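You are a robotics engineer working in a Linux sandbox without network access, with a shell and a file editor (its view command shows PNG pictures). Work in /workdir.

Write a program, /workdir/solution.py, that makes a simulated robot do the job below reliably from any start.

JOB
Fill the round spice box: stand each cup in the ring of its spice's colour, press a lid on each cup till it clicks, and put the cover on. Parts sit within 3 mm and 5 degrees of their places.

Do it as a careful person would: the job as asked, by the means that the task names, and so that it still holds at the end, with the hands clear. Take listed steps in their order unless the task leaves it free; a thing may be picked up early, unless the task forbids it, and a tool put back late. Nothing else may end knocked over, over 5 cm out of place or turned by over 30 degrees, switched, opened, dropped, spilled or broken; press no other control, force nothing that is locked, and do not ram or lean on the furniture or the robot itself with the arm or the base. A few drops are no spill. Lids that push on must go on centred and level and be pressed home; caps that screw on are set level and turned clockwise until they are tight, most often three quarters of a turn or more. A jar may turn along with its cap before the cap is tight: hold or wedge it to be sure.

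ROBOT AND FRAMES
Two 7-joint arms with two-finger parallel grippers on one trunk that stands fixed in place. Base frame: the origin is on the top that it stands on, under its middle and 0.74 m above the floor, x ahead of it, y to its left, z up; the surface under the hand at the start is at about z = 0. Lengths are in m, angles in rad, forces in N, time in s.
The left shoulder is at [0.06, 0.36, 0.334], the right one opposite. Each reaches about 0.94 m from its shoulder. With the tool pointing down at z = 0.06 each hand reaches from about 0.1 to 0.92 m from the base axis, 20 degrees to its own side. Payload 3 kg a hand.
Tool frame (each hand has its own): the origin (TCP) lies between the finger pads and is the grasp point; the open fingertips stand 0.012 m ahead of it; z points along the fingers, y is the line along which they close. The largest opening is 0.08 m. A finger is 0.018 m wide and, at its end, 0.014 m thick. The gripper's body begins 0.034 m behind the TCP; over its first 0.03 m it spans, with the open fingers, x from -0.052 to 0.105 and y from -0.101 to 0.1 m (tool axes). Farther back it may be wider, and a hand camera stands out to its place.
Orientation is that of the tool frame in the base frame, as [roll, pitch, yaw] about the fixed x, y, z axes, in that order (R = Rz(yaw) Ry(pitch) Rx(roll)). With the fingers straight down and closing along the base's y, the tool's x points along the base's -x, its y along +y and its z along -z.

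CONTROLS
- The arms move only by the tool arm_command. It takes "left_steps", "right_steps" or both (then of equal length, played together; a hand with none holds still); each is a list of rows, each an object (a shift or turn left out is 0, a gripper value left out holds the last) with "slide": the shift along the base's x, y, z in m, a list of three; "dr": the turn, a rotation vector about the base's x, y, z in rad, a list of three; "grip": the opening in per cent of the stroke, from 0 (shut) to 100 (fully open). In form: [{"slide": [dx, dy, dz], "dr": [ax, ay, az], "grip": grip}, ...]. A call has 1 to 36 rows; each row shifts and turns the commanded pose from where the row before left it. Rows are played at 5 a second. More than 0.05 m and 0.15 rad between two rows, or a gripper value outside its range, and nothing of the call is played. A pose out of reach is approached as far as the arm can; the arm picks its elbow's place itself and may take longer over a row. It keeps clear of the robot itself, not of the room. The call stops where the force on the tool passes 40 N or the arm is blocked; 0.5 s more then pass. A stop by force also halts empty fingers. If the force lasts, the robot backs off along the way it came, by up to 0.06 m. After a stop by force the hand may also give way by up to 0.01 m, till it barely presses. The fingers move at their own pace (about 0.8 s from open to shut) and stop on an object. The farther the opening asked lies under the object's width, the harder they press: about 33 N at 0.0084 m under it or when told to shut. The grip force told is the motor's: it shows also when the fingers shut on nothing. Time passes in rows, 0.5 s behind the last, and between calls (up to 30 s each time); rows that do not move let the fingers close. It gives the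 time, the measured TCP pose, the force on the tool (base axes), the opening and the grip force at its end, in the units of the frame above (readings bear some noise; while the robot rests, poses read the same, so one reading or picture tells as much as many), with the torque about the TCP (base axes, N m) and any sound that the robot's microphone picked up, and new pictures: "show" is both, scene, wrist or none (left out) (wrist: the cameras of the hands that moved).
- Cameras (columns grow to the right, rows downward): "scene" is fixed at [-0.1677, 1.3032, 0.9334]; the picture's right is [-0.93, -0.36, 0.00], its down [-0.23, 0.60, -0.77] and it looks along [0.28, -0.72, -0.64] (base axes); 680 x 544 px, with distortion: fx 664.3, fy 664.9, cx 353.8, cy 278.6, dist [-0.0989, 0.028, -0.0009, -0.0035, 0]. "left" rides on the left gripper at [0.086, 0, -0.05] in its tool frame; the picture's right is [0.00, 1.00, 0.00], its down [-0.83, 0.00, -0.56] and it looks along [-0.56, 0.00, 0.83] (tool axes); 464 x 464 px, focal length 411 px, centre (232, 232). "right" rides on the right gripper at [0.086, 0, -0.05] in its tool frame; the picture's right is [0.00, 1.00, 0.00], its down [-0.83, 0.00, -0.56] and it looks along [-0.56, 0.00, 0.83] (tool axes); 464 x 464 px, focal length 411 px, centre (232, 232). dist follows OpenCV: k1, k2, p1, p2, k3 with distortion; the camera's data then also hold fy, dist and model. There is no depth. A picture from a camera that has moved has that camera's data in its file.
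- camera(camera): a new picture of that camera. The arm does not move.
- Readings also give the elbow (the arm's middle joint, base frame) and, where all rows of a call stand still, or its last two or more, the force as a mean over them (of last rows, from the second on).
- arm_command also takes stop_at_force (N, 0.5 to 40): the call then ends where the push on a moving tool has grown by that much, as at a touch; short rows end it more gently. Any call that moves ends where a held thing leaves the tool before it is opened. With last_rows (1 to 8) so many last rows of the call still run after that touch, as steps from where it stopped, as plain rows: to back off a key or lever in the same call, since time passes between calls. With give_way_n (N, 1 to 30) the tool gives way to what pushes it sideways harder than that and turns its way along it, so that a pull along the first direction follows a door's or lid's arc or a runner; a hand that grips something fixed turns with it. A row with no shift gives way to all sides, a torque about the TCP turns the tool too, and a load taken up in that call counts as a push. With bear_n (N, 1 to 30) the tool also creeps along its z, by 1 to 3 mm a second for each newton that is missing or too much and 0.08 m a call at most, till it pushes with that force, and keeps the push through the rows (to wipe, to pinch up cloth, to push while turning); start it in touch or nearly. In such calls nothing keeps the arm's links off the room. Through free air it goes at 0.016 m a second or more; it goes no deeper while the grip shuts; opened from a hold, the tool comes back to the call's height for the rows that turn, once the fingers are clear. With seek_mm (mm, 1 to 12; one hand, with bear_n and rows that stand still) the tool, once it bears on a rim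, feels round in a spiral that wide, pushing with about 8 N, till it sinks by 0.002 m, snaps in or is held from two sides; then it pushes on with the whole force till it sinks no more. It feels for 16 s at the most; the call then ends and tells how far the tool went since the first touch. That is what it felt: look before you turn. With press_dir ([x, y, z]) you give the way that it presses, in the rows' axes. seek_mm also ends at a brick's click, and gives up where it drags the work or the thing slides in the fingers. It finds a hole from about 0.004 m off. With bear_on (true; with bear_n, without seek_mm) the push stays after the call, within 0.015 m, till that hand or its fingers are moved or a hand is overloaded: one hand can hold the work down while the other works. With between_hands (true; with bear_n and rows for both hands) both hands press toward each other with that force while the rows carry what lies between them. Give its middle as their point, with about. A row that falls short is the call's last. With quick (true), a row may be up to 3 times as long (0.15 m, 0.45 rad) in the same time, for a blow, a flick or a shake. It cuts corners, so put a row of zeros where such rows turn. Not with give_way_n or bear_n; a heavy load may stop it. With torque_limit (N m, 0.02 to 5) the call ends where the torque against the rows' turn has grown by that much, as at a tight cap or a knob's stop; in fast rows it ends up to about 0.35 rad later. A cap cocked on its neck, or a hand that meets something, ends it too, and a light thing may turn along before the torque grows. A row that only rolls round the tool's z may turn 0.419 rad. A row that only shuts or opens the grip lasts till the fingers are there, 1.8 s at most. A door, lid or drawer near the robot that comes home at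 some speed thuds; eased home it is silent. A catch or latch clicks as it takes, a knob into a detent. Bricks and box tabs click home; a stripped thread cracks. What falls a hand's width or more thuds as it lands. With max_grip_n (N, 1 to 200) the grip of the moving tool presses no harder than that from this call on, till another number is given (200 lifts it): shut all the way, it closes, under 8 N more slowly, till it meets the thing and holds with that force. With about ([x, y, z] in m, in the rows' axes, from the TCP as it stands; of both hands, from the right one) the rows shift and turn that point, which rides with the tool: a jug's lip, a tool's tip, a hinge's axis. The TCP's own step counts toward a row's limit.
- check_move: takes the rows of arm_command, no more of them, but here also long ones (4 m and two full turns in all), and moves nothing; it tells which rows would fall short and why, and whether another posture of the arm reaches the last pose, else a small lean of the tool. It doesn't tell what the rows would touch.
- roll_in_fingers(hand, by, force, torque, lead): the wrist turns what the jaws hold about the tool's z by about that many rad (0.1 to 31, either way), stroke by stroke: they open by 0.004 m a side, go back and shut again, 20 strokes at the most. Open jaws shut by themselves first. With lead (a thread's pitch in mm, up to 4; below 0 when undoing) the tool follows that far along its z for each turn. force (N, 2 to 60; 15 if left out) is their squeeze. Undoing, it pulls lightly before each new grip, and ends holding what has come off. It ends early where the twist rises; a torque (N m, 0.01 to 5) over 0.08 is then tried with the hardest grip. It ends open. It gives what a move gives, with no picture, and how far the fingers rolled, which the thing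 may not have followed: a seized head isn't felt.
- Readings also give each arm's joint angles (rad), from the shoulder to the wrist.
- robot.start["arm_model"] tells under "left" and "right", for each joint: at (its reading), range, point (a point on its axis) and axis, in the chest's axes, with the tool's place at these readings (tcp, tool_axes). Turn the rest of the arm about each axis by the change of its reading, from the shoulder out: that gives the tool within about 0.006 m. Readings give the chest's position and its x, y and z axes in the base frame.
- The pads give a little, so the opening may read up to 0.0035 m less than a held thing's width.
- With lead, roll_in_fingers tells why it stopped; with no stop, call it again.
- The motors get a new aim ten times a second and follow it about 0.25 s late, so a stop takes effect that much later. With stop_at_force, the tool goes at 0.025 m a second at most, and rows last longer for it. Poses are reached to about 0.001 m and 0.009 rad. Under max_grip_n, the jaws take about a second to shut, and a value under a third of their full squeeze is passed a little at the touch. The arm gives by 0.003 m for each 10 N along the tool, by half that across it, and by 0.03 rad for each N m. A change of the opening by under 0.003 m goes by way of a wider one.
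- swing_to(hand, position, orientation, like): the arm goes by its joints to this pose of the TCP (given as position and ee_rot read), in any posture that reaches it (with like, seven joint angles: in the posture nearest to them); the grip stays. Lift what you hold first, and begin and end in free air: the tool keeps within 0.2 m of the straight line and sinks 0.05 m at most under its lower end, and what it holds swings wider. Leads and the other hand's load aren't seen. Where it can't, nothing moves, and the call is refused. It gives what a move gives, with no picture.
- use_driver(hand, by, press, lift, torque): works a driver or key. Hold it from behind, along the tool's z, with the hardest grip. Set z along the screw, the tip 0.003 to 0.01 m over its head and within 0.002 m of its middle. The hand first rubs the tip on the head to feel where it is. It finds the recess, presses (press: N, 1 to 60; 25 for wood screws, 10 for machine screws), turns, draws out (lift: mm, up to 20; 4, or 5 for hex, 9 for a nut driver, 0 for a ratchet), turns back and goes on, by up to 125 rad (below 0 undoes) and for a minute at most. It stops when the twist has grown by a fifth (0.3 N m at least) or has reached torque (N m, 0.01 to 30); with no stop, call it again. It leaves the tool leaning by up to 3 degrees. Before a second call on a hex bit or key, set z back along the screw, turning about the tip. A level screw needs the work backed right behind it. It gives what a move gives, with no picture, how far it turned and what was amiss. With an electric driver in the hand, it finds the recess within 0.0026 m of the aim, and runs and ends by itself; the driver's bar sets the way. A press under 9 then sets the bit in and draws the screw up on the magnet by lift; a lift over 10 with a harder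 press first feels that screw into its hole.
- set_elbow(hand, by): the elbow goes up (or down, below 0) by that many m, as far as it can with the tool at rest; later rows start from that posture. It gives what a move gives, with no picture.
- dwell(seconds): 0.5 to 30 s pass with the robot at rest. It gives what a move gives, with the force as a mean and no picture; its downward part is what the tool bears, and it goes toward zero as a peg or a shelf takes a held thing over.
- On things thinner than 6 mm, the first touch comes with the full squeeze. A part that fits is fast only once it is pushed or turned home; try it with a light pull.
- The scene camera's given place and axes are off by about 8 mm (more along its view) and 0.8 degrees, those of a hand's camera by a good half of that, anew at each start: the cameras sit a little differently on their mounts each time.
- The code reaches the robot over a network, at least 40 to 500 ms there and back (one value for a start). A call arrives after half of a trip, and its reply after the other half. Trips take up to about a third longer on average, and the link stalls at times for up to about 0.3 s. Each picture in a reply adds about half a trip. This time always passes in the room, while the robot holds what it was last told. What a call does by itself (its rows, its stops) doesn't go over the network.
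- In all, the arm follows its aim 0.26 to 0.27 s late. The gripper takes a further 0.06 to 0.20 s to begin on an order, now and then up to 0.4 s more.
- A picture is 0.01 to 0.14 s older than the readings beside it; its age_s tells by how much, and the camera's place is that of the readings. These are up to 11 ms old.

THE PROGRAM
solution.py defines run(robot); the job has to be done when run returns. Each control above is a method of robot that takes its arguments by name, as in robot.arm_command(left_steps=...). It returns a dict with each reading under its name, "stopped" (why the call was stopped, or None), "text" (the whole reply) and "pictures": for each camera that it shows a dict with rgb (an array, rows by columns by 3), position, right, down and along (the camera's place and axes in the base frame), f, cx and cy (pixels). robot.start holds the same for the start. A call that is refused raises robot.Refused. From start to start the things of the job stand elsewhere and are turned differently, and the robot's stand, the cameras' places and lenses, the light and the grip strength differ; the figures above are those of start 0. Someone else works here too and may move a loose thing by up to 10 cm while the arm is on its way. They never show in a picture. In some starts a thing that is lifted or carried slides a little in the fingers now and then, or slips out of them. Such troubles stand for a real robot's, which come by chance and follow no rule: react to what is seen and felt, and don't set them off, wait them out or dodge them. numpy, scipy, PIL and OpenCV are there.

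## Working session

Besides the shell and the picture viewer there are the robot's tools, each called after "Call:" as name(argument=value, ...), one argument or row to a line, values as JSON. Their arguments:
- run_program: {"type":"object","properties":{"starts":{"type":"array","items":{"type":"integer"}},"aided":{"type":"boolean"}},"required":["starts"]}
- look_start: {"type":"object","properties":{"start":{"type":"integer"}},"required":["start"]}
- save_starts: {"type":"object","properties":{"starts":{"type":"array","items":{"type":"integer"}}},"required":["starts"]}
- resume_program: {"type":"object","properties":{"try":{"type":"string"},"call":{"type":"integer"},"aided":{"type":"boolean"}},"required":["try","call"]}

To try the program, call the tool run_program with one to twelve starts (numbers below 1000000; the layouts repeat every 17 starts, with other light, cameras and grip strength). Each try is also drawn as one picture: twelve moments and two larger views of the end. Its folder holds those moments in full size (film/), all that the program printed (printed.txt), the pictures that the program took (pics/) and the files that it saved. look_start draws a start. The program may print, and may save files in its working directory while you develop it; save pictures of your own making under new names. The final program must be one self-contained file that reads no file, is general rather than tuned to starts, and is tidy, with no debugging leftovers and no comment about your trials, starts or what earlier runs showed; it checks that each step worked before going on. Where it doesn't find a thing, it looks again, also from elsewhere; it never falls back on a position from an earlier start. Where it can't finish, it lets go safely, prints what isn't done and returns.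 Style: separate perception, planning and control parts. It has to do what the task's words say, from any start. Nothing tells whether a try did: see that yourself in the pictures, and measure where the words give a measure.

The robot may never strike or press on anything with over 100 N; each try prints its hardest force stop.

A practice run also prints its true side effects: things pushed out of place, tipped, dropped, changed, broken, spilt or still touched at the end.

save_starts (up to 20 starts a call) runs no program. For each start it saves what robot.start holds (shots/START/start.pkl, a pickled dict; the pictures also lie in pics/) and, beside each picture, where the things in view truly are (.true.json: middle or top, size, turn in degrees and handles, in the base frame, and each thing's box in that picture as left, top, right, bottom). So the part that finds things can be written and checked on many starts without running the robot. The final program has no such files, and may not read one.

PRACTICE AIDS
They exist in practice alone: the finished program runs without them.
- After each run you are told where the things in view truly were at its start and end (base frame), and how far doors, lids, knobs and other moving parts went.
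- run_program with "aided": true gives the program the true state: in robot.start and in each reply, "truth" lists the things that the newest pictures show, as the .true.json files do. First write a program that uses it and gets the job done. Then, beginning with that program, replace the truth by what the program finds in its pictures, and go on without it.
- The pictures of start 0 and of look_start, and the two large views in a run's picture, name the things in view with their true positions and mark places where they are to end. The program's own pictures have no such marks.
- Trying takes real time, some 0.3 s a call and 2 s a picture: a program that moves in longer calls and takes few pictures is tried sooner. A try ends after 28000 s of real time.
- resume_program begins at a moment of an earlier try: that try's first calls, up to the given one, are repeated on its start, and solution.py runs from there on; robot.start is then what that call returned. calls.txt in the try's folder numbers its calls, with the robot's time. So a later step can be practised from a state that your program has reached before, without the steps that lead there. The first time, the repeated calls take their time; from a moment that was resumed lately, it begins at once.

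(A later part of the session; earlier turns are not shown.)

```bash
cd /workdir; cat dev/src/c_find.py dev/src/f_ctl.py; cat dev/w10.py
```

```text
# Log red/green, log blue/green and log green of each spice, against those of the bare table.
SPICE_TINTS = {"salt": (-0.18, 0.24, 0.79), "turmeric": (0.12, -0.91, 0.40), "chilli": (0.77, 0.13, -0.44),
               "cardamom": (-0.33, -0.33, 0.16), "pepper": (-0.14, 0.26, -0.71),
               "coriander": (-0.03, -0.08, 0.28), "cinnamon": (0.25, 0.0, -0.28)}
TINT_TABLE = np.array([SPICE_TINTS[spice] for spice in SPICES])
TINT_WEIGHT = np.array([1.0, 0.8, 0.3])
OVEREXPOSED = np.log(250 + 8)


def tint(colour):
    return np.stack([colour[..., 0] - colour[..., 1], colour[..., 2] - colour[..., 1], colour[..., 1]], -1)


def wood_hue(views):
    """The red/green and blue/green that prevail in the middle of the table in these pictures."""
    points = level_grid(np.array([0.25, 0.0, 0.0]), 0.4, 0.005)[:, 35:-35]
    hues = np.vstack([tint(view.sample(points))[..., :2].reshape(-1, 2) for view in views])
    hue = np.nanmedian(hues, 0)
    for _ in range(3):
        hue = np.median(hues[(np.abs(hues - hue) < (0.05, 0.1)).all(1)], 0)
    return hue


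def tint_as_wood(view, colour):
    """The same as tint, but overexposed red may stand for as much red as the wood has."""
    tints = tint(colour)
    tints[..., 0] = np.where(colour[..., 0] > OVEREXPOSED, np.maximum(tints[..., 0], view.wood[0]), tints[..., 0])
    return tints


def table_tint(view, foot):
    """The tint of the wood round a spot; None if the spot isn't on the table."""
    points = foot + np.linspace(0.034, 0.06, 8)[:, None, None] * heading(np.arange(40) * np.pi / 20)
    tints = tint_as_wood(view, view.sample(points)).reshape(-1, 3)
    wood = (np.abs(tints[:, :2] - view.wood) < (0.1, 0.19)).all(1)
    seen = ~np.isnan(tints[:, 0])
    return np.median(tints[wood], 0) if wood.mean() > max(0.2, 0.5 * seen.mean()) else None


def spice_misfits(view, foot):
    """How far the colour in a cup on the table is from what each spice would have there."""
    table = table_tint(view, foot)
    if table is None:
        return np.full(len(SPICES), np.inf)
    red, blue, green = (table + TINT_TABLE).T
    expected = tint(np.minimum(np.c_[red + green, green, blue + green], OVEREXPOSED))
    off = expected - tint(view.median_colour(foot + 0.038 * UP, 0.003, 0.014))
    return np.linalg.norm(off * TINT_WEIGHT, axis=1) / (1 + np.abs(TINT_TABLE[:, :2]).sum(1))


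def spice_in(view, foot, tolerance=0.09):
    """The spice in a cup that stands on the table; None if the colour is that of none."""
    misfits = spice_misfits(view, foot)
    return SPICES[misfits.argmin()] if misfits.min() < tolerance else None


def looks_like_lid(view, foot):
    """A band of steel round a window through which the table shows."""
    table, top = table_tint(view, foot), foot + SHAPES["lid"].height * UP
    if table is None:
        return False
    band, window = (tint(view.median_colour(top, *radii)) - table for radii in ((0.0195, 0.023), (0.003, 0.015)))
    return band[0] < -0.06 and band[1] > 0.08 and band[2] > -0.4 and window[0] < 0.02 and window[1] > 0


def lid_score(plan):
    return 0.6 * plan.brightening(0.0178) - 0.4 * plan.brightening(0.0248)


def upturned_lid_score(plan):
    return 0.5 * plan.brightening(0.0222) - 0.5 * plan.brightening(0.0255)


def find_parts(view, centre, half):
    """The cups, lids and cover that a picture shows round a spot of the table."""
    def plan(height):
        return Plan(view, np.r_[centre[:2], height], half, 0.0012)

    def is_free(foot):
        return all(np.linalg.norm(foot - part.foot) > SHAPES[part.kind].radius + 0.012 for part in found)

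    found = []
    top, knob = plan(0.028), plan(SHAPES["cover"].height)
    score = 0.4 * top.brightening(0.091) + 0.3 * top.roundness(0.107) + 0.3 * knob.roundness(0.0145)
    for score, point in top.peaks(score, 0.42, 0.05):
        rim, middle = view.median_colour(point, 0.095, 0.102), view.median_colour(point * LEVEL + 0.055 * UP, 0, 0.009)
        if middle[1] < rim[1] - 0.4:
            found.append(Part("cover", point * LEVEL, trust=score))
    lids = plan(SHAPES["lid"].height)
    for score, point in lids.peaks(lid_score(lids), 0.58, 0.02):
        if is_free(point * LEVEL) and looks_like_lid(view, point * LEVEL):
            found.append(Part("lid", point * LEVEL, trust=score))
    top = plan(SHAPES["cup"].height)
    for score, point in top.peaks(top.roundness(0.0215), 0.42, 0.012):
        spice = is_free(point * LEVEL) and spice_in(view, point * LEVEL)
        if spice:
            found.append(Part("cup", point * LEVEL, spice, score))
    for score, point in lids.peaks(upturned_lid_score(lids), 0.62, 0.02):
        if is_free(point * LEVEL) and looks_like_lid(view, point * LEVEL):
            found.append(Part("lid", point * LEVEL, trust=score))
    return found


def ring_tints(view, box):
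    """The tint of the label or the spice in each ring, and which of them show."""
    tints = np.array([tint(view.median_colour(box.ring(i) + (0.042 if i in box.filled else 0.0055) * UP, 0.002, 0.012))
                      for i in range(7)])
    return tints, ~np.isnan(tints[:, 0])


def name_spices(tints):
    """The spice for each of the seven labels."""
    difference = (tints - tints.mean(0))[:, None] - (TINT_TABLE - TINT_TABLE.mean(0))
    return tuple(SPICES[i] for i in linear_sum_assignment(np.linalg.norm(difference * TINT_WEIGHT, axis=2))[1])


def colour_misfit(tints, spices):
    """How badly these tints suit these spices, whatever the light."""
    difference = (tints - TINT_TABLE[[SPICES.index(spice) for spice in spices]]) * TINT_WEIGHT
    return np.linalg.norm(difference - np.median(difference, 0), axis=1).mean()


def find_box(view, box, centre, half):
    """The rough place of the box with its present contents, and a score; None if it doesn't show."""
    maps = {}
    for state, height in (("empty", 0.0165), ("cup", 0.044), ("lid", 0.049)):
        if any(box.state(i) == state for i in range(7)):
            plan = Plan(view, np.r_[centre[:2], height], half, 0.0012)
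            maps[state] = (lid_score(plan) if state == "lid" else plan.roundness(0.0218) if state == "cup"
                           else (plan.roundness(0.0247) + plan.roundness(0.0279)) / 2)
    yaws = np.radians(np.arange(0, 360, 1.5))
    spots = np.einsum("yij,kj->yki", turn(2, yaws), RING_SPOTS)
    guesses = [(point - spots[:, i]) * LEVEL for state in maps for _, point in plan.peaks(maps[state], 0.4, 0.02)[:12]
               for i in range(7) if box.state(i) == state]
    if not guesses:
        return None
    guesses = np.array(guesses)
    cells = (guesses[:, :, None] + spots - plan.points[0, 0]) / plan.step
    scores = sum(ndimage.map_coordinates(cv2.dilate(maps[box.state(i)], np.ones((2, 2), np.uint8)),
                                         [cells[..., i, 1], cells[..., i, 0]], order=1).clip(0.2) - 0.2
                 for i in range(7))
    best = None
    for flat in np.argsort(-scores, axis=None)[:150]:
        guess, yaw = np.unravel_index(flat, scores.shape)
        if scores[guess, yaw] < max(1.1, scores.max() - 0.6):
            break
        found = replace(box, centre=guesses[guess, yaw], yaw=yaws[yaw])
        tints, seen = ring_tints(view, found)
        if seen.sum() >= (3 if box.spices else 7):
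            found.spices = box.spices or name_spices(tints)
            misfit = colour_misfit(tints[seen], np.array(found.spices)[seen])
            if misfit < 0.22 and (best is None or scores[guess, yaw] - 8 * misfit > best[0]):
                best = scores[guess, yaw] - 8 * misfit, found
    return best


MAP_CELL = 0.01
MAP_CORNER = np.array([-0.3, -1.1, 0.0])
MAP_SHAPE = (130, 230, 45)
CLUTTER_HEIGHT, TALL_HEIGHT, TALL_FROM, NEXT_TABLE_HEIGHT = 0.15, 0.28, 0.63, 0.03


def map_points(split=1):
    cells = (np.indices((MAP_SHAPE[0] * split, MAP_SHAPE[1] * split, 1))[..., 0].transpose(1, 2, 0)
             - (split - 1) / 2 * LEVEL)
    return MAP_CORNER + cells * MAP_CELL / split


def unlike_wood(view, points):
    """How far the colour at each point is from the wood's: up to 1 for wood, whose hue varies where it is lit more."""
    tints = tint_as_wood(view, cv2.GaussianBlur(view.sample(points), (3, 3), 0.6))
    alike = (np.abs(tints[..., :2] - view.wood) < (0.05, 0.1)).all(2)
    usual = np.median(tints[alike], 0) if alike.sum() > 500 else np.r_[view.wood, OVEREXPOSED]
    red, blue, brightness = np.moveaxis(tints - usual, -1, 0)
    red, blue = red - red.clip(0, 0.1 * brightness.clip(0, 0.3)), blue - blue.clip(0, 0.08 * brightness.clip(0, 1))
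    darker = cv2.medianBlur(np.uint8(40 * np.nan_to_num(tints[..., 2])), 17) / 40 - tints[..., 2]  # than round about
    return np.maximum.reduce([np.abs(red + 0.004) / 0.045, np.abs(blue + 0.045) / 0.115, darker / 0.36])


def clutter_heights(views, known):
    """A height for each cell of the map, from where the pictures show neither wood nor a known cylinder."""
    points = map_points(2)
    wood, other, plainly_other, shown = np.zeros((4,) + points.shape[:2])
    for view in views:
        unlike, hidden = unlike_wood(view, points), np.zeros(shown.shape, bool)
        for x, y, radius, top in known:
            for z in np.linspace(0, min(top, 0.3), 5):
                passing = view.position + (points - view.position) * (1 - z / view.position[2])
                hidden |= np.hypot(passing[..., 0] - x, passing[..., 1] - y) < radius + 0.014
        shown += ~np.isnan(unlike)
        wood += unlike < 1
        other += (unlike > 1) & ~hidden
        plainly_other += (unlike > 2) & ~hidden
    bare = ndimage.binary_opening(wood > other, iterations=2)
    labels, _ = ndimage.label(bare)
    table = np.zeros(bare.shape, np.uint8)
    largest = labels == np.bincount(labels[bare]).argmax()
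    cv2.fillConvexPoly(table, cv2.convexHull(np.argwhere(largest)[:, ::-1].astype(np.int32)), 1)
    nearest_seen = ndimage.distance_transform_edt(shown == 0, return_distances=False, return_indices=True)
    depth, beyond = points[..., 0], ndimage.distance_transform_edt(table == 0) * MAP_CELL / 2
    taken = ((other > 0) & (other >= wood))[tuple(nearest_seen)]
    taken &= ndimage.binary_erosion(table, iterations=4) | (depth > TALL_FROM - 0.09)
    taken = ndimage.binary_opening(ndimage.binary_closing(taken, iterations=2), iterations=2)
    taken = ndimage.binary_propagation(taken & (plainly_other > 0), mask=taken)  # the rest is light and shade
    heights = np.where(taken, np.interp(depth, (TALL_FROM - 0.08, TALL_FROM), (CLUTTER_HEIGHT, TALL_HEIGHT)), 0)
    heights[(beyond > 0.04) & (depth > 0.1) & ~taken] = NEXT_TABLE_HEIGHT
    heights[(beyond > 0.2) & (depth > 0.1)] = CLUTTER_HEIGHT
    doubtful = ndimage.binary_opening(other > 0, iterations=2) | ~largest | taken
    heights[(doubtful & (depth > TALL_FROM)) | ((beyond > 0.13) & (depth > 0.38))] = TALL_HEIGHT
    return heights.reshape(MAP_SHAPE[0], 2, MAP_SHAPE[1], 2).max((1, 3))


def new_spots(heights, before):
    """Where things of a part's size have turned up on the map, in front of the clutter at the back."""
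    labels, count = ndimage.label((heights > NEXT_TABLE_HEIGHT) & ~ndimage.binary_dilation(before > 0))
    blobs = [map_points()[labels == label + 1] for label in range(count)]
    return [blob.mean(0) for blob in blobs if len(blob) > 8 and blob[:, 0].mean() < TALL_FROM + 0.04]


# ======================================================================================
# Control
# ======================================================================================

MOST_ROWS = 36
CREEP = 0.0015   # the length of a row where a touch is likely
TOUCH_FORCE = 3
GUARD_FORCE = 5  # a move through what should be free air ends at this touch


class Arms:
    """Turns postures, short straight moves and grips into calls of the robot, and keeps its last readings."""

    def __init__(self, robot):
        self.robot, self.state = robot, robot.start
        self.corrections = {hand: np.zeros(6) for hand in HANDS}
        self.wood_hues = {hand: np.full(2, np.nan) for hand in HANDS}
        self.clicks = 0
        self.refusals = 0  # in a row

    def joints(self, hand):
        return np.array(self.state[hand + "_joint angles"])

    def pose(self, hand):
        rotation = Rotation.from_euler("xyz", self.state[hand + "_ee_rot"])
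        return np.array(self.state[hand + "_position"]), rotation.as_matrix()

    def opening(self, hand):
        return self.state[hand + "_opening"]

    def force(self, hand):
        return np.array(self.state[hand + "_wrist_force"])

    def call(self, control, **arguments):
        """False if the robot refuses the call or is stopped."""
        try:
            self.state = control(**arguments)
        except self.robot.Refused:
            self.refusals += 1
            return False
        self.refusals = 0
        self.clicks += any(sound in str(self.state.get("heard")) for sound in ("snap", "click"))
        return not self.state["stopped"]

    def picture(self, hand):
        """A picture from the wrist, once that has come to rest."""
        self.call(self.robot.dwell, seconds=0.5)
        picture = self.robot.camera(camera=hand)["pictures"][hand]
        return View(hand, picture, self.pose(hand), self.opening(hand), self.corrections[hand], self.wood_hues[hand])

    def rows(self, hand, rows, **options):
        return self.call(self.robot.arm_command, **{hand + "_steps": rows}, **options)

    def set_opening(self, hand, opening):
        self.rows(hand, [{"grip": float(np.clip(100 * opening / FULL_OPENING, 0, 100))}])

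    def swing(self, hand, joints):
        """Go by the joints to a posture."""
        position, rotation = (part[0] for part in tool_pose(hand, joints))
        return self.call(self.robot.swing_to, hand=hand, position=position.tolist(), like=np.asarray(joints).tolist(),
                         orientation=Rotation.from_matrix(rotation).as_euler("xyz").tolist())

    def slide(self, hand, way, rotation=None, step=0.012, **options):
        """Go straight from point to point nearby, turning on the first stretch. False if the robot is stopped."""
        here, axes = self.pose(hand)
        spin = np.zeros(3) if rotation is None else Rotation.from_matrix(rotation @ axes.T).as_rotvec()
        rows = []
        for point in way:
            count = int(max(np.linalg.norm(point - here) / step, np.linalg.norm(spin) / 0.06)) + 1
            rows += [{"slide": ((point - here) / count).tolist(), "dr": (spin / count).tolist()}] * count
            here, spin = point, np.zeros(3)
        return all(self.rows(hand, rows[i:i + MOST_ROWS], **options) for i in range(0, len(rows), MOST_ROWS))

    def bring_foot(self, grip, foot):
        """Take out what is left between the place of the grip's foot and its aim."""
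        for _ in range(3):
            miss = foot - grip.foot_at(self.pose(grip.hand))
            if np.abs(miss).max() < 0.0006:
                break
            if not self.slide(grip.hand, [self.pose(grip.hand)[0] + miss], step=CREEP, stop_at_force=GUARD_FORCE):
                return False
        return True

    def push_down(self, hand, depth, force):
        """Go slowly down by so much, or until the tool pushes with this force. True if it did push."""
        return not self.slide(hand, [self.pose(hand)[0] - depth * UP], step=CREEP, stop_at_force=force)

    def work_in(self, hand, shift, radius):
        """Bear down lightly and spiral round a point so far off, so that a part which has caught on a rim drops in."""
        turns = np.arange(25) / 10
        way = np.minimum(turns / 1.3, 1)[:, None] * (shift + radius * heading(2 * np.pi * turns))
        steps = np.diff(np.vstack([way, np.tile(shift, (5, 1))]), axis=0)
        self.rows(hand, [{"slide": step.tolist()} for step in steps], bear_n=TOUCH_FORCE, press_dir=(-UP).tolist())
__name__='x'; exec(open('/workdir/dev/w9.py').read())
ims=[]; M=[]
if len(sys.argv)>1:
    G=np.array(eval(sys.argv[1])); Plain.fx=staticmethod(lambda x:np.uint8((x*G).clip(0,255)))
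print(type(LAY),type(LAY[0]),list(LAY[0])[:2])
for l in range(17):
  for st in range(100+l,151,17):
    if st<148:
        P,sc,h=get(st); vs=[P.view(n) for n in P.n[:12]]
        if st==146: sc=get(129)[1]
        h=clutter_heights(vs,sc.cylinders()+list(STAND))
        m=cv2.applyColorMap(np.uint8(h/0.28*255)[::-1,::-1][15:-15],cv2.COLORMAP_VIRIDIS); m=cv2.resize(m,None,fx=1.3,fy=1.3); cv2.putText(m,str(st),(2,12),0,.45,(0,0,255))
        for k,s in enumerate(SPICES):
            p=sc.matching('cup',s)[0]
            for v in vs:
                if v.shows(p.foot+0.04*UP+0.02*heading(np.arange(6))).all():
                    f=locate(v,'cup',p.foot,0.006); x=spice_misfits(v,f.foot); M.append((st,k,x[k],np.delete(x,k).min()))
    ims.append(m if st<148 else m*0)
sheet(ims,6); M=np.array(M)
for k,s in enumerate(SPICES):
    m=M[M[:,1]==k]; f=np.isfinite(m[:,2]); print(s,len(m),(~f).sum(),np.percentile(m[f,2],[50,90,99,100]),'best per run worst',max(np.nanmin(m[m[:,0]==st,2]) for st in set(m[:,0])).round(3),'other',np.percentile(m[f,3],[0,1,10]),'wrong',(m[f,3]<m[f,2]).sum())
```

```bash
cd /workdir; cat dev/src/e_plan.py; cat dev/w13.py
```

```text
# ======================================================================================
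# Planning
# ======================================================================================

LIFT = 0.075          # from a grasp or a seat up to where the hand looks and travels
LOOSE_HEIGHT = 0.055  # nothing that may be moved about is taller
TRAVEL_MARGIN = 0.018
CARRY_TILT = 0.12
LEANS = (0.0, 0.15, -0.15, 0.3, -0.3, 0.45, -0.45, 0.6, -0.55, 0.75, 0.86)
LAST_JOINT_STEPS = np.linspace(JOINT_LOW[6] + 0.06, JOINT_HIGH[6] - 0.06, 45)
ANY_YAW = np.radians(np.arange(0, 360, 7.5))
RELAY_COST = 1.5
# Each arm waits high up on its own side, with the fingers down.
WAITING = np.array([-1.45, -0.64, 0.0, 2.36, 0.0, 1.42, -0.2])
WALL_BACK, WALL_SIDE = 0.76, -0.815  # walls are too tall for the map; no part of an arm goes past this x and this y


def cylinder_distance(points, cylinders):
    """From each point to the nearest upright cylinder (x, y, radius, top, and a tube's bore); below 0 inside."""
    least = np.full(points.shape[:-1], np.inf)
    for x, y, radius, top, *bore in cylinders:
        off_axis, over = np.hypot(points[..., 0] - x, points[..., 1] - y), points[..., 2] - top
        out = np.maximum(off_axis - radius, bore[0] - off_axis) if bore else off_axis - radius
        least = np.minimum(least, np.where((out > 0) & (over > 0), np.hypot(out, over), np.maximum(out, over)))
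    return least


def placed(points, position, rotation):
    return position[:, None] + points @ rotation.transpose(0, 2, 1)


def standard_grip(hand, kind, lean, short=0.0):
    """The usual hold on a part; leaning fingers may stop short of its middle by so much."""
    fingertip = 0.012 * np.cos(lean) + 0.009 * abs(np.sin(lean))
    grasp = np.array([0.006 * np.sin(lean) + short * np.sign(lean), 0, SHAPES[kind].grip_height + fingertip])
    return Grip(hand, kind, lean, -grasp @ tool_rotation(0, lean))


def holds_on(part):
    """Where the usual grip could close on a part that lies any way round: its foot, yaws, the width, and a cost.

    It closes across the part, or between top and bottom if those are about upright; higher holds are less sure.
    """
    shape, upright = SHAPES[part.kind], part.axis[2]
    pads, lying = shape.grip_height + 0.005, np.sqrt(1 - min(upright ** 2, 1))
    closing = np.abs(heading(ANY_YAW + np.pi / 2) @ part.axis)
    across = part.middle + (pads - shape.height / 2) * upright * part.axis
    holds = [(across + higher * UP, closing < 0.2, shape.grip_width, 80 * higher)
             for higher in np.arange(0, 0.011 * lying + 0.005 * (part.kind == "cup") + 1e-4, 0.0045)]
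    if lying > 0.8:
        uphill = unit(UP - upright * part.axis)
        holds += [(part.middle + higher * uphill, closing > 0.98 * lying, shape.height, 80 * higher - 1)
                  for higher in (0.012, 0.018, 0.023)]
    return [(point - pads * UP, yaws, width, cost)
            for point, suited, width, cost in holds for yaws in np.array_split(ANY_YAW[suited], 2)]


def open_to_grasp(grip):
    return SHAPES[grip.kind].grip_width + 0.018


def open_to_release(grip):
    return SHAPES[grip.kind].grip_width + 0.0055


def way_up(low, rotation):
    """Three tool positions from a low one up. A leaning hand also backs off, so that its camera sees the spot."""
    back = -0.7 * LIFT * rotation[..., 2] * LEVEL
    return [low, low + 0.45 * LIFT * UP + 0.2 * back, low + LIFT * UP + back]


def posture_cost(joints):
    """Low for an arm with its elbow up and well bent, its forearm not twisted, and far from its joints' ends."""
    margin = joint_margin(joints)
    return ((8 * np.clip(0.4 - margin, 0, None) ** 2 + 120 * np.clip(0.16 - margin, 0, None) ** 2).sum(-1)
            + 0.12 * (joints[..., [2, 4]] ** 2).sum(-1) + 3 * np.clip(1.0 - joints[..., 3], 0, None) ** 2
            + 6 * np.clip(np.abs(joints[..., 4]) - 1.7, 0, None) ** 2)


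def travel_cost(start, goal):
    return 0.12 * np.linalg.norm(goal - start, axis=-1)


def search_areas(kind, box, lost_at=None, spots=()):
    """Where to look for a fallen part, as middles and radii: the box and two spots beside it, the likeliest first."""
    near = box.centre if lost_at is None else lost_at * LEVEL
    spots = [*spots] + [near] * all(np.linalg.norm(spot - near) > 0.04 for spot in spots)

    def remoteness(area):
        return np.linalg.norm(area[0] - near) - area[1] / 2

    beside = sorted(((spot, 0.06) for spot in spots if np.linalg.norm(spot - box.centre) > BOX_RADIUS), key=remoteness)
    return sorted([(box.centre, 0.135 if kind == "lid" else 0.15)] + beside[:2], key=remoteness)


@dataclass
class Stance:
    """A way to bring a grip down on a spot: the arm's joints above it and at it."""
    grip: Grip
    foot: np.ndarray
    yaw: float
    high: np.ndarray
    low: np.ndarray
    opening: float
    cost: float
    on_box: bool = False

    def is_like(self, other):
        return (np.linalg.norm(self.foot - other.foot) < 0.015 and abs(wrap(self.yaw - other.yaw)) < 0.4
                and abs(self.grip.lean - other.grip.lean) < 0.2)


class Planner:
    """Finds postures and paths that keep clear of the robot, the clutter and the parts."""

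    def __init__(self):
        self.random = np.random.default_rng(0)
        self.set_clutter(np.full(MAP_SHAPE[:2], TALL_HEIGHT))

    def set_clutter(self, heights):
        self.heights, solid = heights, heights[..., None] > np.arange(MAP_SHAPE[2]) * MAP_CELL
        self.clutter = (ndimage.distance_transform_edt(~solid) - ndimage.distance_transform_edt(solid)) * MAP_CELL

    def fixed_distance(self, points):
        cells = np.moveaxis((points - MAP_CORNER) / MAP_CELL, -1, 0)
        return np.minimum.reduce([ndimage.map_coordinates(self.clutter, cells, order=1, mode="nearest"),
                                  cylinder_distance(points, STAND),
                                  WALL_BACK - points[..., 0], points[..., 1] - WALL_SIDE])

    def is_cluttered(self, spot):
        return self.fixed_distance(spot[None] * LEVEL + 0.01 * UP)[0] < 0.012

    def arm_clearance(self, hand, joints, other_arm):
        """The least distance of the arm from itself, the other arm and the room; the hand counts for the first two."""
        spheres = arm_spheres(*link_frames(hand, joints))
        a, b = SELF_PAIRS
        own = np.linalg.norm(spheres[:, a] - spheres[:, b], axis=2) - SPHERE_RADIUS[a] - SPHERE_RADIUS[b]
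        others = arm_spheres(*link_frames(OTHER[hand], other_arm))[0]
        apart = cdist(spheres.reshape(-1, 3), others) - SPHERE_RADIUS
        apart = apart.min(1).reshape(len(spheres), -1) - SPHERE_RADIUS - 0.015
        links = (SPHERE_LINK >= 2) & (SPHERE_LINK < 7)
        centres = spheres[:, links]
        room = np.minimum.reduce([self.fixed_distance(centres), centres[..., 2] - LOOSE_HEIGHT, centres[..., 0] + 0.33])
        return np.minimum.reduce([own.min(1), apart.min(1), (room - SPHERE_RADIUS[links]).min(1)])

    def travel_clearance(self, hand, joints, other_arm, grip):
        """The same with the hand and its load, which must pass over all loose things."""
        outline = hand_outline(FULL_OPENING) if grip is None else np.vstack([hand_outline(0.05), grip.outline()])
        points = placed(outline, *tool_pose(hand, joints))
        room = np.minimum(self.fixed_distance(points), points[..., 2] - LOOSE_HEIGHT)
        return np.minimum(room.min(1), self.arm_clearance(hand, joints, other_arm))

    # ---- where the arm stands to grasp, to set down and to look

    def postures(self, hand, position, rotation, margin):
        """All joint solutions (4, poses, steps, 7) over the last joint's range; NaN where there is none."""
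        count, steps = len(position), len(LAST_JOINT_STEPS)
        last_joint = np.tile(LAST_JOINT_STEPS, count)
        joints = all_postures(hand, position.repeat(steps, 0), rotation.repeat(steps, 0), last_joint)
        joints[~(joint_margin(joints).min(2) > margin)] = np.nan
        return joints.reshape(4, count, steps, 7)

    def finger_room(self, way, rotation, cylinders, opening):
        """For each way down, the least gap between the hand and the things round it."""
        middle = way[0].mean(0)
        near = [c for c in cylinders if np.hypot(c[0] - middle[0], c[1] - middle[1]) < c[2] + 0.2]
        outline, gap = hand_outline(opening, 0.011), np.inf
        body, shut_tubes = outline[:, 2] < -0.03, [c[:4] for c in near if c[4:]]  # only fingers may go into the box
        for position in way:
            points = placed(outline, position, rotation)
            distance = np.minimum(self.fixed_distance(points), cylinder_distance(points, near))
            distance[:, body] = np.minimum(distance[:, body], cylinder_distance(points[:, body], shut_tubes))
            gap = np.minimum(gap, np.where(points[..., 2].min(1) > 0.0005, distance.min(1), -1))
        return gap

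    def stances(self, grip, foot, yaws, cylinders, opening, margin):
        """The best stances that bring the grip down on a spot between these cylinders.

        A single yaw is one that was chosen before; it may have lost a little of its room since.
        """
        low, rotation = grip.tool_poses(foot, yaws)
        way = way_up(low, rotation)
        gap = self.finger_room(way, rotation, cylinders, opening)
        fits = np.nonzero(gap > (0.0007 if len(yaws) > 1 else -0.0003))[0]
        if not len(fits):
            return []
        lows, highs = (self.postures(grip.hand, end[fits], rotation[fits], margin) for end in (way[0], way[2]))
        branch, pose, step = np.nonzero(np.abs(lows - highs).max(3) < 0.6)
        lows, highs, pose = lows[branch, pose, step], highs[branch, pose, step], fits[pose]
        cost = (posture_cost(lows) + posture_cost(highs)) / 2 + 0.004 / (gap[pose] + 0.002)
        order = np.argsort(cost)[:500]
        if not len(order):
            return []
        clear = np.minimum(*(self.arm_clearance(grip.hand, joints[order], WAITING) for joints in (lows, highs)))
        cost[order] += 60 * np.clip(0.02 - clear, 0, None)
        chosen = []
        for i in sorted(order[clear > 0.001], key=cost.__getitem__):
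            if len(chosen) < 14 and all(np.abs(highs[i] - stance.high).max() > 0.35 for stance in chosen):
                chosen.append(Stance(grip, foot, yaws[pose[i]], highs[i], lows[i], opening, cost[i]))
        return chosen

    def viewpoints(self, hand, target, distance, slant, yaws, start):
        """Postures, best first, from which the camera looks at a point, by so much off the vertical."""
        rotation = tool_rotation(yaws, CAMERA_LEAN - slant)
        sight = rotation @ np.array([-np.sin(CAMERA_LEAN), 0, np.cos(CAMERA_LEAN)])
        joints = self.postures(hand, target - distance * sight - rotation @ CAMERA_PLACE, rotation, 0.08).reshape(-1, 7)
        joints = joints[~np.isnan(joints[:, 0])]
        joints = joints[np.argsort(posture_cost(joints) + travel_cost(start, joints))[:300]]
        if not len(joints):
            return []
        chosen = []
        for posture in joints[self.travel_clearance(hand, joints, WAITING, None) > TRAVEL_MARGIN]:
            if all(np.abs(posture - earlier).max() > 0.5 for earlier in chosen):
                chosen.append(posture)
        return chosen[:4]

    def table_stances(self, grip, foot, scene, part=None):
        """For taking this part from the table, or for setting one down on it."""
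        cylinders = scene.cylinders(but=part) + (part.cylinders()[:-1] if part else [])
        fingertips = ((hand_outline(open_to_grasp(grip)) - grip.foot) @ grip.axis).min()
        foot = np.r_[foot[:2], max(foot[2], 0.0015 - fingertips)]
        return self.stances(grip, foot, ANY_YAW, cylinders, open_to_grasp(grip), 0.03)

    def still_fits(self, stance, scene, part=None):
        """Whether a stance on the table has its room with things as they are now."""
        cylinders = scene.part_cylinders(but=part) + scene.box.cylinders()
        return bool(self.stances(stance.grip, stance.foot, np.array([stance.yaw]), cylinders, stance.opening, 0.03))

    def seat_stances(self, grip, scene, ring, yaws=None):
        """For a cup or a lid in this ring, or for the cover on the box."""
        if abs(grip.lean) > 0.5 or grip.askew:
            return []
        box = scene.box
        stances = self.stances(grip, box.seat(grip.kind, ring), box.yaw + ANY_YAW if yaws is None else yaws,
                               scene.part_cylinders() + box.cylinders(but=ring), open_to_release(grip), 0.06)
        return [replace(stance, cost=stance.cost + posture_cost(stance.low) + 6 * grip.lean ** 2, on_box=True)
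                for stance in stances]

    def transfers(self, part, scene, ring, joints):
        """Ways to move a part, best first: a stance to take it, and one on which it can then be brought down.

        That is over its seat if the same grip serves there; else over a spot where it can be taken anew.
        """
        seats = {(hand, lean): self.seat_stances(standard_grip(hand, part.kind, lean), scene, ring)
                 for hand in HANDS for lean in LEANS}
        least, finisher = min(((stances[0].cost, hand) for (hand, _), stances in seats.items() if stances),
                              default=(0, None))
        options = []
        for lean, short in [(lean, 0) for lean in LEANS] + [(lean, 0.004) for lean in LEANS[-3:]]:
            penalty = (1.5 if lean > 0 else 4) * lean ** 2 + 200 * short
            if finisher is None or (len(options) > 8 and sorted(cost for cost, *_ in options)[8] < least + penalty):
                continue
            for hand in HANDS:
                for take in self.table_stances(standard_grip(hand, part.kind, lean, short), part.foot, scene, part):
                    onward = [seat.cost + travel_cost(take.high, seat.high) for seat in seats[hand, lean]]
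                    cost = take.cost + penalty + travel_cost(joints[hand], take.high)
                    cost += travel_cost(joints[OTHER[hand]], WAITING)
                    if onward:
                        options.append((cost + min(onward), take, True))
                    options.append((cost + least + RELAY_COST, take, False))
        rest = replace(scene, parts=[other for other in scene.parts if other is not part])
        for _, take, direct in sorted(options, key=lambda option: option[0])[:24]:
            if direct:
                put = next(self.to_seat(take.grip, rest, ring, take.high), None)
            else:
                put = next(self.to_table(take.grip, scene, take.high, finisher), None)
            if put:
                yield take, put

    def rescues(self, part, scene, joints, failed):
        """Ways to take a part as it lies, also in a tight spot, and to stand it on the table as upright as can be.

        Those that are like a stance that has failed come later.
        """
        shape, options = SHAPES[part.kind], []
        cylinders = scene.part_cylinders(but=part) + scene.box.cylinders()
        tipping = np.arctan(2 * shape.radius / shape.height)
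        for (foot, yaws, width, doubt), hand, lean, spare in product(holds_on(part), HANDS, LEANS, (0.014, 0.005)):
            grip = standard_grip(hand, part.kind, lean)
            for take in self.stances(grip, foot, yaws, cylinders, width + spare, 0.03)[:4]:
                held = grip.taken(part, grip.tool_poses(take.foot, take.yaw))
                awkward = 6 * (held.askew / tipping) ** 4 + 2 * held.askew + 3 * held.lean ** 2 + 2 * lean ** 2
                risk = doubt - 100 * spare + 8 * sum(take.is_like(stance) for stance in failed)
                options.append((take.cost + travel_cost(joints[hand], take.high) + awkward + risk, take, held))
        for _, take, held in sorted(options, key=lambda option: option[0])[:24]:
            put = next(self.to_table(held, scene, take.high, held.hand), None)
            if put:
                yield take, put

    def reachable(self, stances, start):
        """Of the best few stances, those to which the load can be carried upright."""
        for stance in sorted(stances, key=lambda stance: stance.cost + travel_cost(start, stance.high))[:3]:
            if self.route(stance.grip.hand, start, stance.high, WAITING, stance.grip, 40):
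                yield stance

    def to_seat(self, grip, scene, ring, start):
        yield from self.reachable(self.seat_stances(grip, scene, ring), start)

    def to_table(self, grip, scene, start, next_hand):
        for spot in self.free_spots(grip.kind, scene, tool_pose(grip.hand, start)[0][0], {grip.hand, next_hand}):
            yield from self.reachable(self.table_stances(grip, spot, scene), start)

    def free_spots(self, kind, scene, near, hands):
        """Spots of bare table that are handy for these hands, best first."""
        spots = map_points()[::2, ::2].reshape(-1, 3)
        spots = spots[(np.abs(spots[:, 0] - 0.33) < 0.24) & (np.abs(spots[:, 1] - scene.box.centre[1]) < 0.4)]
        room = np.minimum(cylinder_distance(spots, scene.cylinders()), self.fixed_distance(spots + 0.1 * UP) - 0.02)
        room = np.minimum(room, self.fixed_distance(spots + 0.01 * UP)) - SHAPES[kind].radius
        cost = 0.5 * np.linalg.norm(spots - near, axis=1) + 15 * np.clip(0.06 - room, 0, None)
        for hand in hands:
            reach = np.linalg.norm((spots - SHOULDER * MIRROR[hand])[:, :2], axis=1)
            cost += 8 * np.clip(np.abs(reach - 0.53) - 0.14, 0, None)
        chosen = []
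        for i in np.argsort(cost):
            if len(chosen) < 3 and room[i] > 0.02 and all(np.linalg.norm(spots[i] - spot) > 0.06 for spot in chosen):
                chosen.append(spots[i])
        return chosen

    # ---- how it gets there

    def waiting_posture(self, hand, grip):
        """Out of the other arm's way, with any load upright."""
        return Route(self, hand, WAITING, WAITING, WAITING, grip).levelled(WAITING[None], 0.0)[0]

    def route(self, hand, start, goal, other_arm, grip=None, tries=150):
        """Postures between which the arm can swing by its joints, a load kept upright; None if none are found."""
        return Route(self, hand, start, goal, other_arm, grip).search(tries)


class Route:
    """A search for one path: straight if it can be, else by two trees that grow together."""

    def __init__(self, planner, hand, start, goal, other_arm, grip):
        self.planner, self.hand, self.other_arm, self.grip = planner, hand, other_arm, grip
        self.ends = np.array([start, goal])
        self.end_clearance = planner.travel_clearance(hand, self.ends, other_arm, grip)
        heights, rotations = tool_pose(hand, self.ends)
        self.floor = heights[:, 2].min() + 0.005
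        self.end_tilt = self.tilt(rotations).max() if grip else 0

    def tilt(self, rotation):
        return np.arccos(np.clip((rotation @ self.grip.axis)[:, 2], -1, 1))

    def allowed(self, joints):
        """The margin grows from what the two ends have to the full one."""
        away = np.linalg.norm(joints[:, None] - self.ends, axis=2)
        needed = np.minimum((self.end_clearance - 0.002 + 0.02 * away).min(1), TRAVEL_MARGIN)
        good = self.planner.travel_clearance(self.hand, joints, self.other_arm, self.grip) >= needed
        good &= joint_margin(joints).min(1) > min(0.03, joint_margin(self.ends).min() - 1e-6)
        return good & (self.tilt(tool_pose(self.hand, joints)[1]) <= self.end_tilt + CARRY_TILT) if self.grip else good

    def line(self, a, b, step):
        return np.linspace(a, b, int(np.abs(b - a).max() / step) + 3)

    def levelled(self, joints, slack):
        """The nearest postures with the load upright, but for this slack, and the hand no lower than at the ends."""
        for _ in range(8):
            position, rotation, jacobian = tool_jacobian(self.hand, joints)
            error = np.clip(self.floor - position[:, 2:], 0, None)
            if self.grip:
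                righting = unit(np.cross(rotation @ self.grip.axis, UP) + 1e-12)[:, :2]
                error = np.c_[error, righting * np.clip(self.tilt(rotation) - slack, 0, None)[:, None]]
            step = least_step(jacobian[:, 2:2 + error.shape[1]], error)
            joints = np.clip(joints + step, JOINT_LOW + 0.04, JOINT_HIGH - 0.04)
        return joints

    def advance(self, a, b):
        """The postures that can be passed on the levelled way from a to b, and whether they get there."""
        way = self.line(a, b, 0.05)
        way[1:-1] = self.levelled(way[1:-1], self.end_tilt)
        good = self.allowed(way[1:]) & (np.abs(np.diff(way, axis=0)).max(1) < 0.15)
        return way[1:1 + np.cumprod(good).sum()], good.all()

    def can_swing(self, a, b):
        way = self.line(a, b, 0.03)
        position = tool_pose(self.hand, way)[0]
        straight = np.linspace(position[0], position[-1], len(way))
        return (np.linalg.norm(position - straight, axis=1).max() < 0.12
                and position[:, 2].min() > position[[0, -1], 2].min() - 0.03 and self.allowed(way).all())

    def shortened(self, way):
        swings, at = [], 0
        while at < len(way) - 1:
            reach = len(way) - 1 - at
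            while reach > 1 and not self.can_swing(way[at], way[at + reach]):
                reach = int(reach * 0.75)
            at += reach
            swings.append(way[at])
        return swings

    def search(self, tries):
        start, goal = self.ends
        way, arrived = self.advance(start, goal)
        if arrived:
            return self.shortened([start, *way])
        trees = [[[start]], [[goal]]]  # each a list of ways from its root
        random = self.planner.random
        for attempt in range(tries):
            middle = start + random.uniform(-0.1, 1.1) * (goal - start)
            aim = np.clip(middle + random.normal(0, 0.25 + attempt / 120, (1, 7)), JOINT_LOW, JOINT_HIGH)
            aim = self.levelled(aim, self.end_tilt)[0]
            grown = []
            for tree in trees[::1 if attempt % 2 else -1]:
                branch = min(tree, key=lambda known: np.linalg.norm(known[-1] - aim))
                way, arrived = self.advance(branch[-1], aim)
                if len(way) < 2:
                    break
                tree += [[*branch, *way[:count]] for count in (*range(6, len(way), 6), len(way))]
                grown.append(tree[-1])
                aim = way[-1]
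            if len(grown) == 2 and arrived:
                there, back = grown[::1 if attempt % 2 else -1]
                return self.shortened(there + back[-2::-1])
        return None
__name__='x'; exec(open('/workdir/dev/w9.py').read())
rng=np.random.default_rng(int(sys.argv[1])); t0=time.time(); n=0; fails=[]
for st in rng.permutation(np.arange(119,136)):
    _,b,ps,h=pickle.load(open(f'/workdir/dev/k{st}.pkl','rb')); pl=Planner(); pl.set_clutter(h); box=Box(**b)
    parts=[p for p in (Part(**p) for p in ps) if p.trust>0.75 and not pl.is_cluttered(p.foot)]
    k=0; tot=0
    while k<int(sys.argv[2]):
        p=parts[rng.integers(len(parts))]; q=replace(p,foot=p.foot+rng.uniform(0.04,0.1)*heading(rng.uniform(0,7))); R=SHAPES[p.kind].radius
        sc=Scene(box,[o for o in parts if o is not p and list(SHAPES).index(o.kind)>list(SHAPES).index(p.kind)])
        g1=cylinder_distance(q.foot[None],sc.cylinders())[0]-R; g2=pl.fixed_distance(q.foot[None]+0.01*UP)[0]-R
        if g1<0.005 or g2<0.003 or q.foot[0]<-0.02 or q.foot[1]>box.centre[1]+0.475-R: continue
        tot+=1
        if g1>0.03 and g2>0.07: continue
        k+=1; sc.parts.append(q); ring=0 if p.kind=='cover' else box.spices.index(p.spice) if p.spice else int(rng.integers(7)); A=frozenset(range(7))
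        sc.box=replace(box,filled=A-({ring} if p.kind=='cup' else set()),lidded={'cup':frozenset(),'lid':A-{ring},'cover':A}[p.kind])
        J={h:WAITING for h in HANDS}
        x=next((x for x in chain(pl.transfers(q,sc,ring,J),pl.rescues(q,sc,J,[])) if pl.route(x[0].grip.hand,WAITING,x[0].high,WAITING)),None)
        if not x: print('FAIL',st,p.kind,q.foot,'box',box.centre[:2],'gaps %.3f %.3f'%(g1,g2),flush=True); fails.append((st,vars(sc.box),[vars(o) for o in sc.parts],ring)); pickle.dump(fails,open(f'/workdir/dev/fails{sys.argv[1]}.pkl','wb'))
    n+=tot; print(st,n,round(time.time()-t0),flush=True)
```

```bash
cd /workdir; time python3 dev/w10.py 2>&1 | tail -12; cat /tmp/mc1.txt
```

```text
<class 'dict'> <class 'list'> [{'name': 'round spice box', 'centre': [0.335, 0.34, 0.018], 'size': [0.215, 0.215, 0.035], 'yaw': -90.0, 'tilt': 0, 'foot_top_z': [0.0, 0.035]}, {'name': 'salt cup', 'centre': [0.402, -0.059, 0.02], 'size': [0.048, 0.048, 0.04], 'yaw': -122.0, 'tilt': 0, 'foot_top_z': [0.0, 0.04]}]
salt 169 0 [0.011 0.023 0.035 0.038] best per run worst 0.034 other [0.272 0.278 0.297] wrong 0
turmeric 168 0 [0.015 0.028 0.04  0.045] best per run worst 0.038 other [0.322 0.36  0.376] wrong 0
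chilli 151 0 [0.009 0.017 0.03  0.036] best per run worst 0.033 other [0.415 0.416 0.421] wrong 0
cardamom 181 0 [0.013 0.025 0.036 0.041] best per run worst 0.032 other [0.27  0.298 0.312] wrong 0
pepper 153 0 [0.016 0.033 0.053 0.061] best per run worst 0.047 other [0.265 0.272 0.289] wrong 0
coriander 179 0 [0.021 0.047 0.068 0.073] best per run worst 0.065 other [0.202 0.204 0.212] wrong 0
cinnamon 170 0 [0.012 0.022 0.034 0.042] best per run worst 0.025 other [0.272 0.277 0.279] wrong 0
120 19 17
FAIL 129 lid [ 0.52  -0.004  0.   ] box [0.335 0.04 ] gaps 0.057 0.015
129 30 35
133 46 51
134 71 72
126 91 90
131 108 104
122 131 123
123 152 139
FAIL 124 lid [0.538 0.449 0.   ] box [0.335 0.441] gaps 0.071 0.007
124 182 158
127 201 176
FAIL 119 lid [0.21  0.405 0.   ] box [0.335 0.34 ] gaps 0.008 0.053
119 220 196
128 237 214
121 264 231
135 279 251
132 298 269
130 321 285
125 340 304
real	2m7.527s
user	2m6.822s
sys	0m0.615s
```

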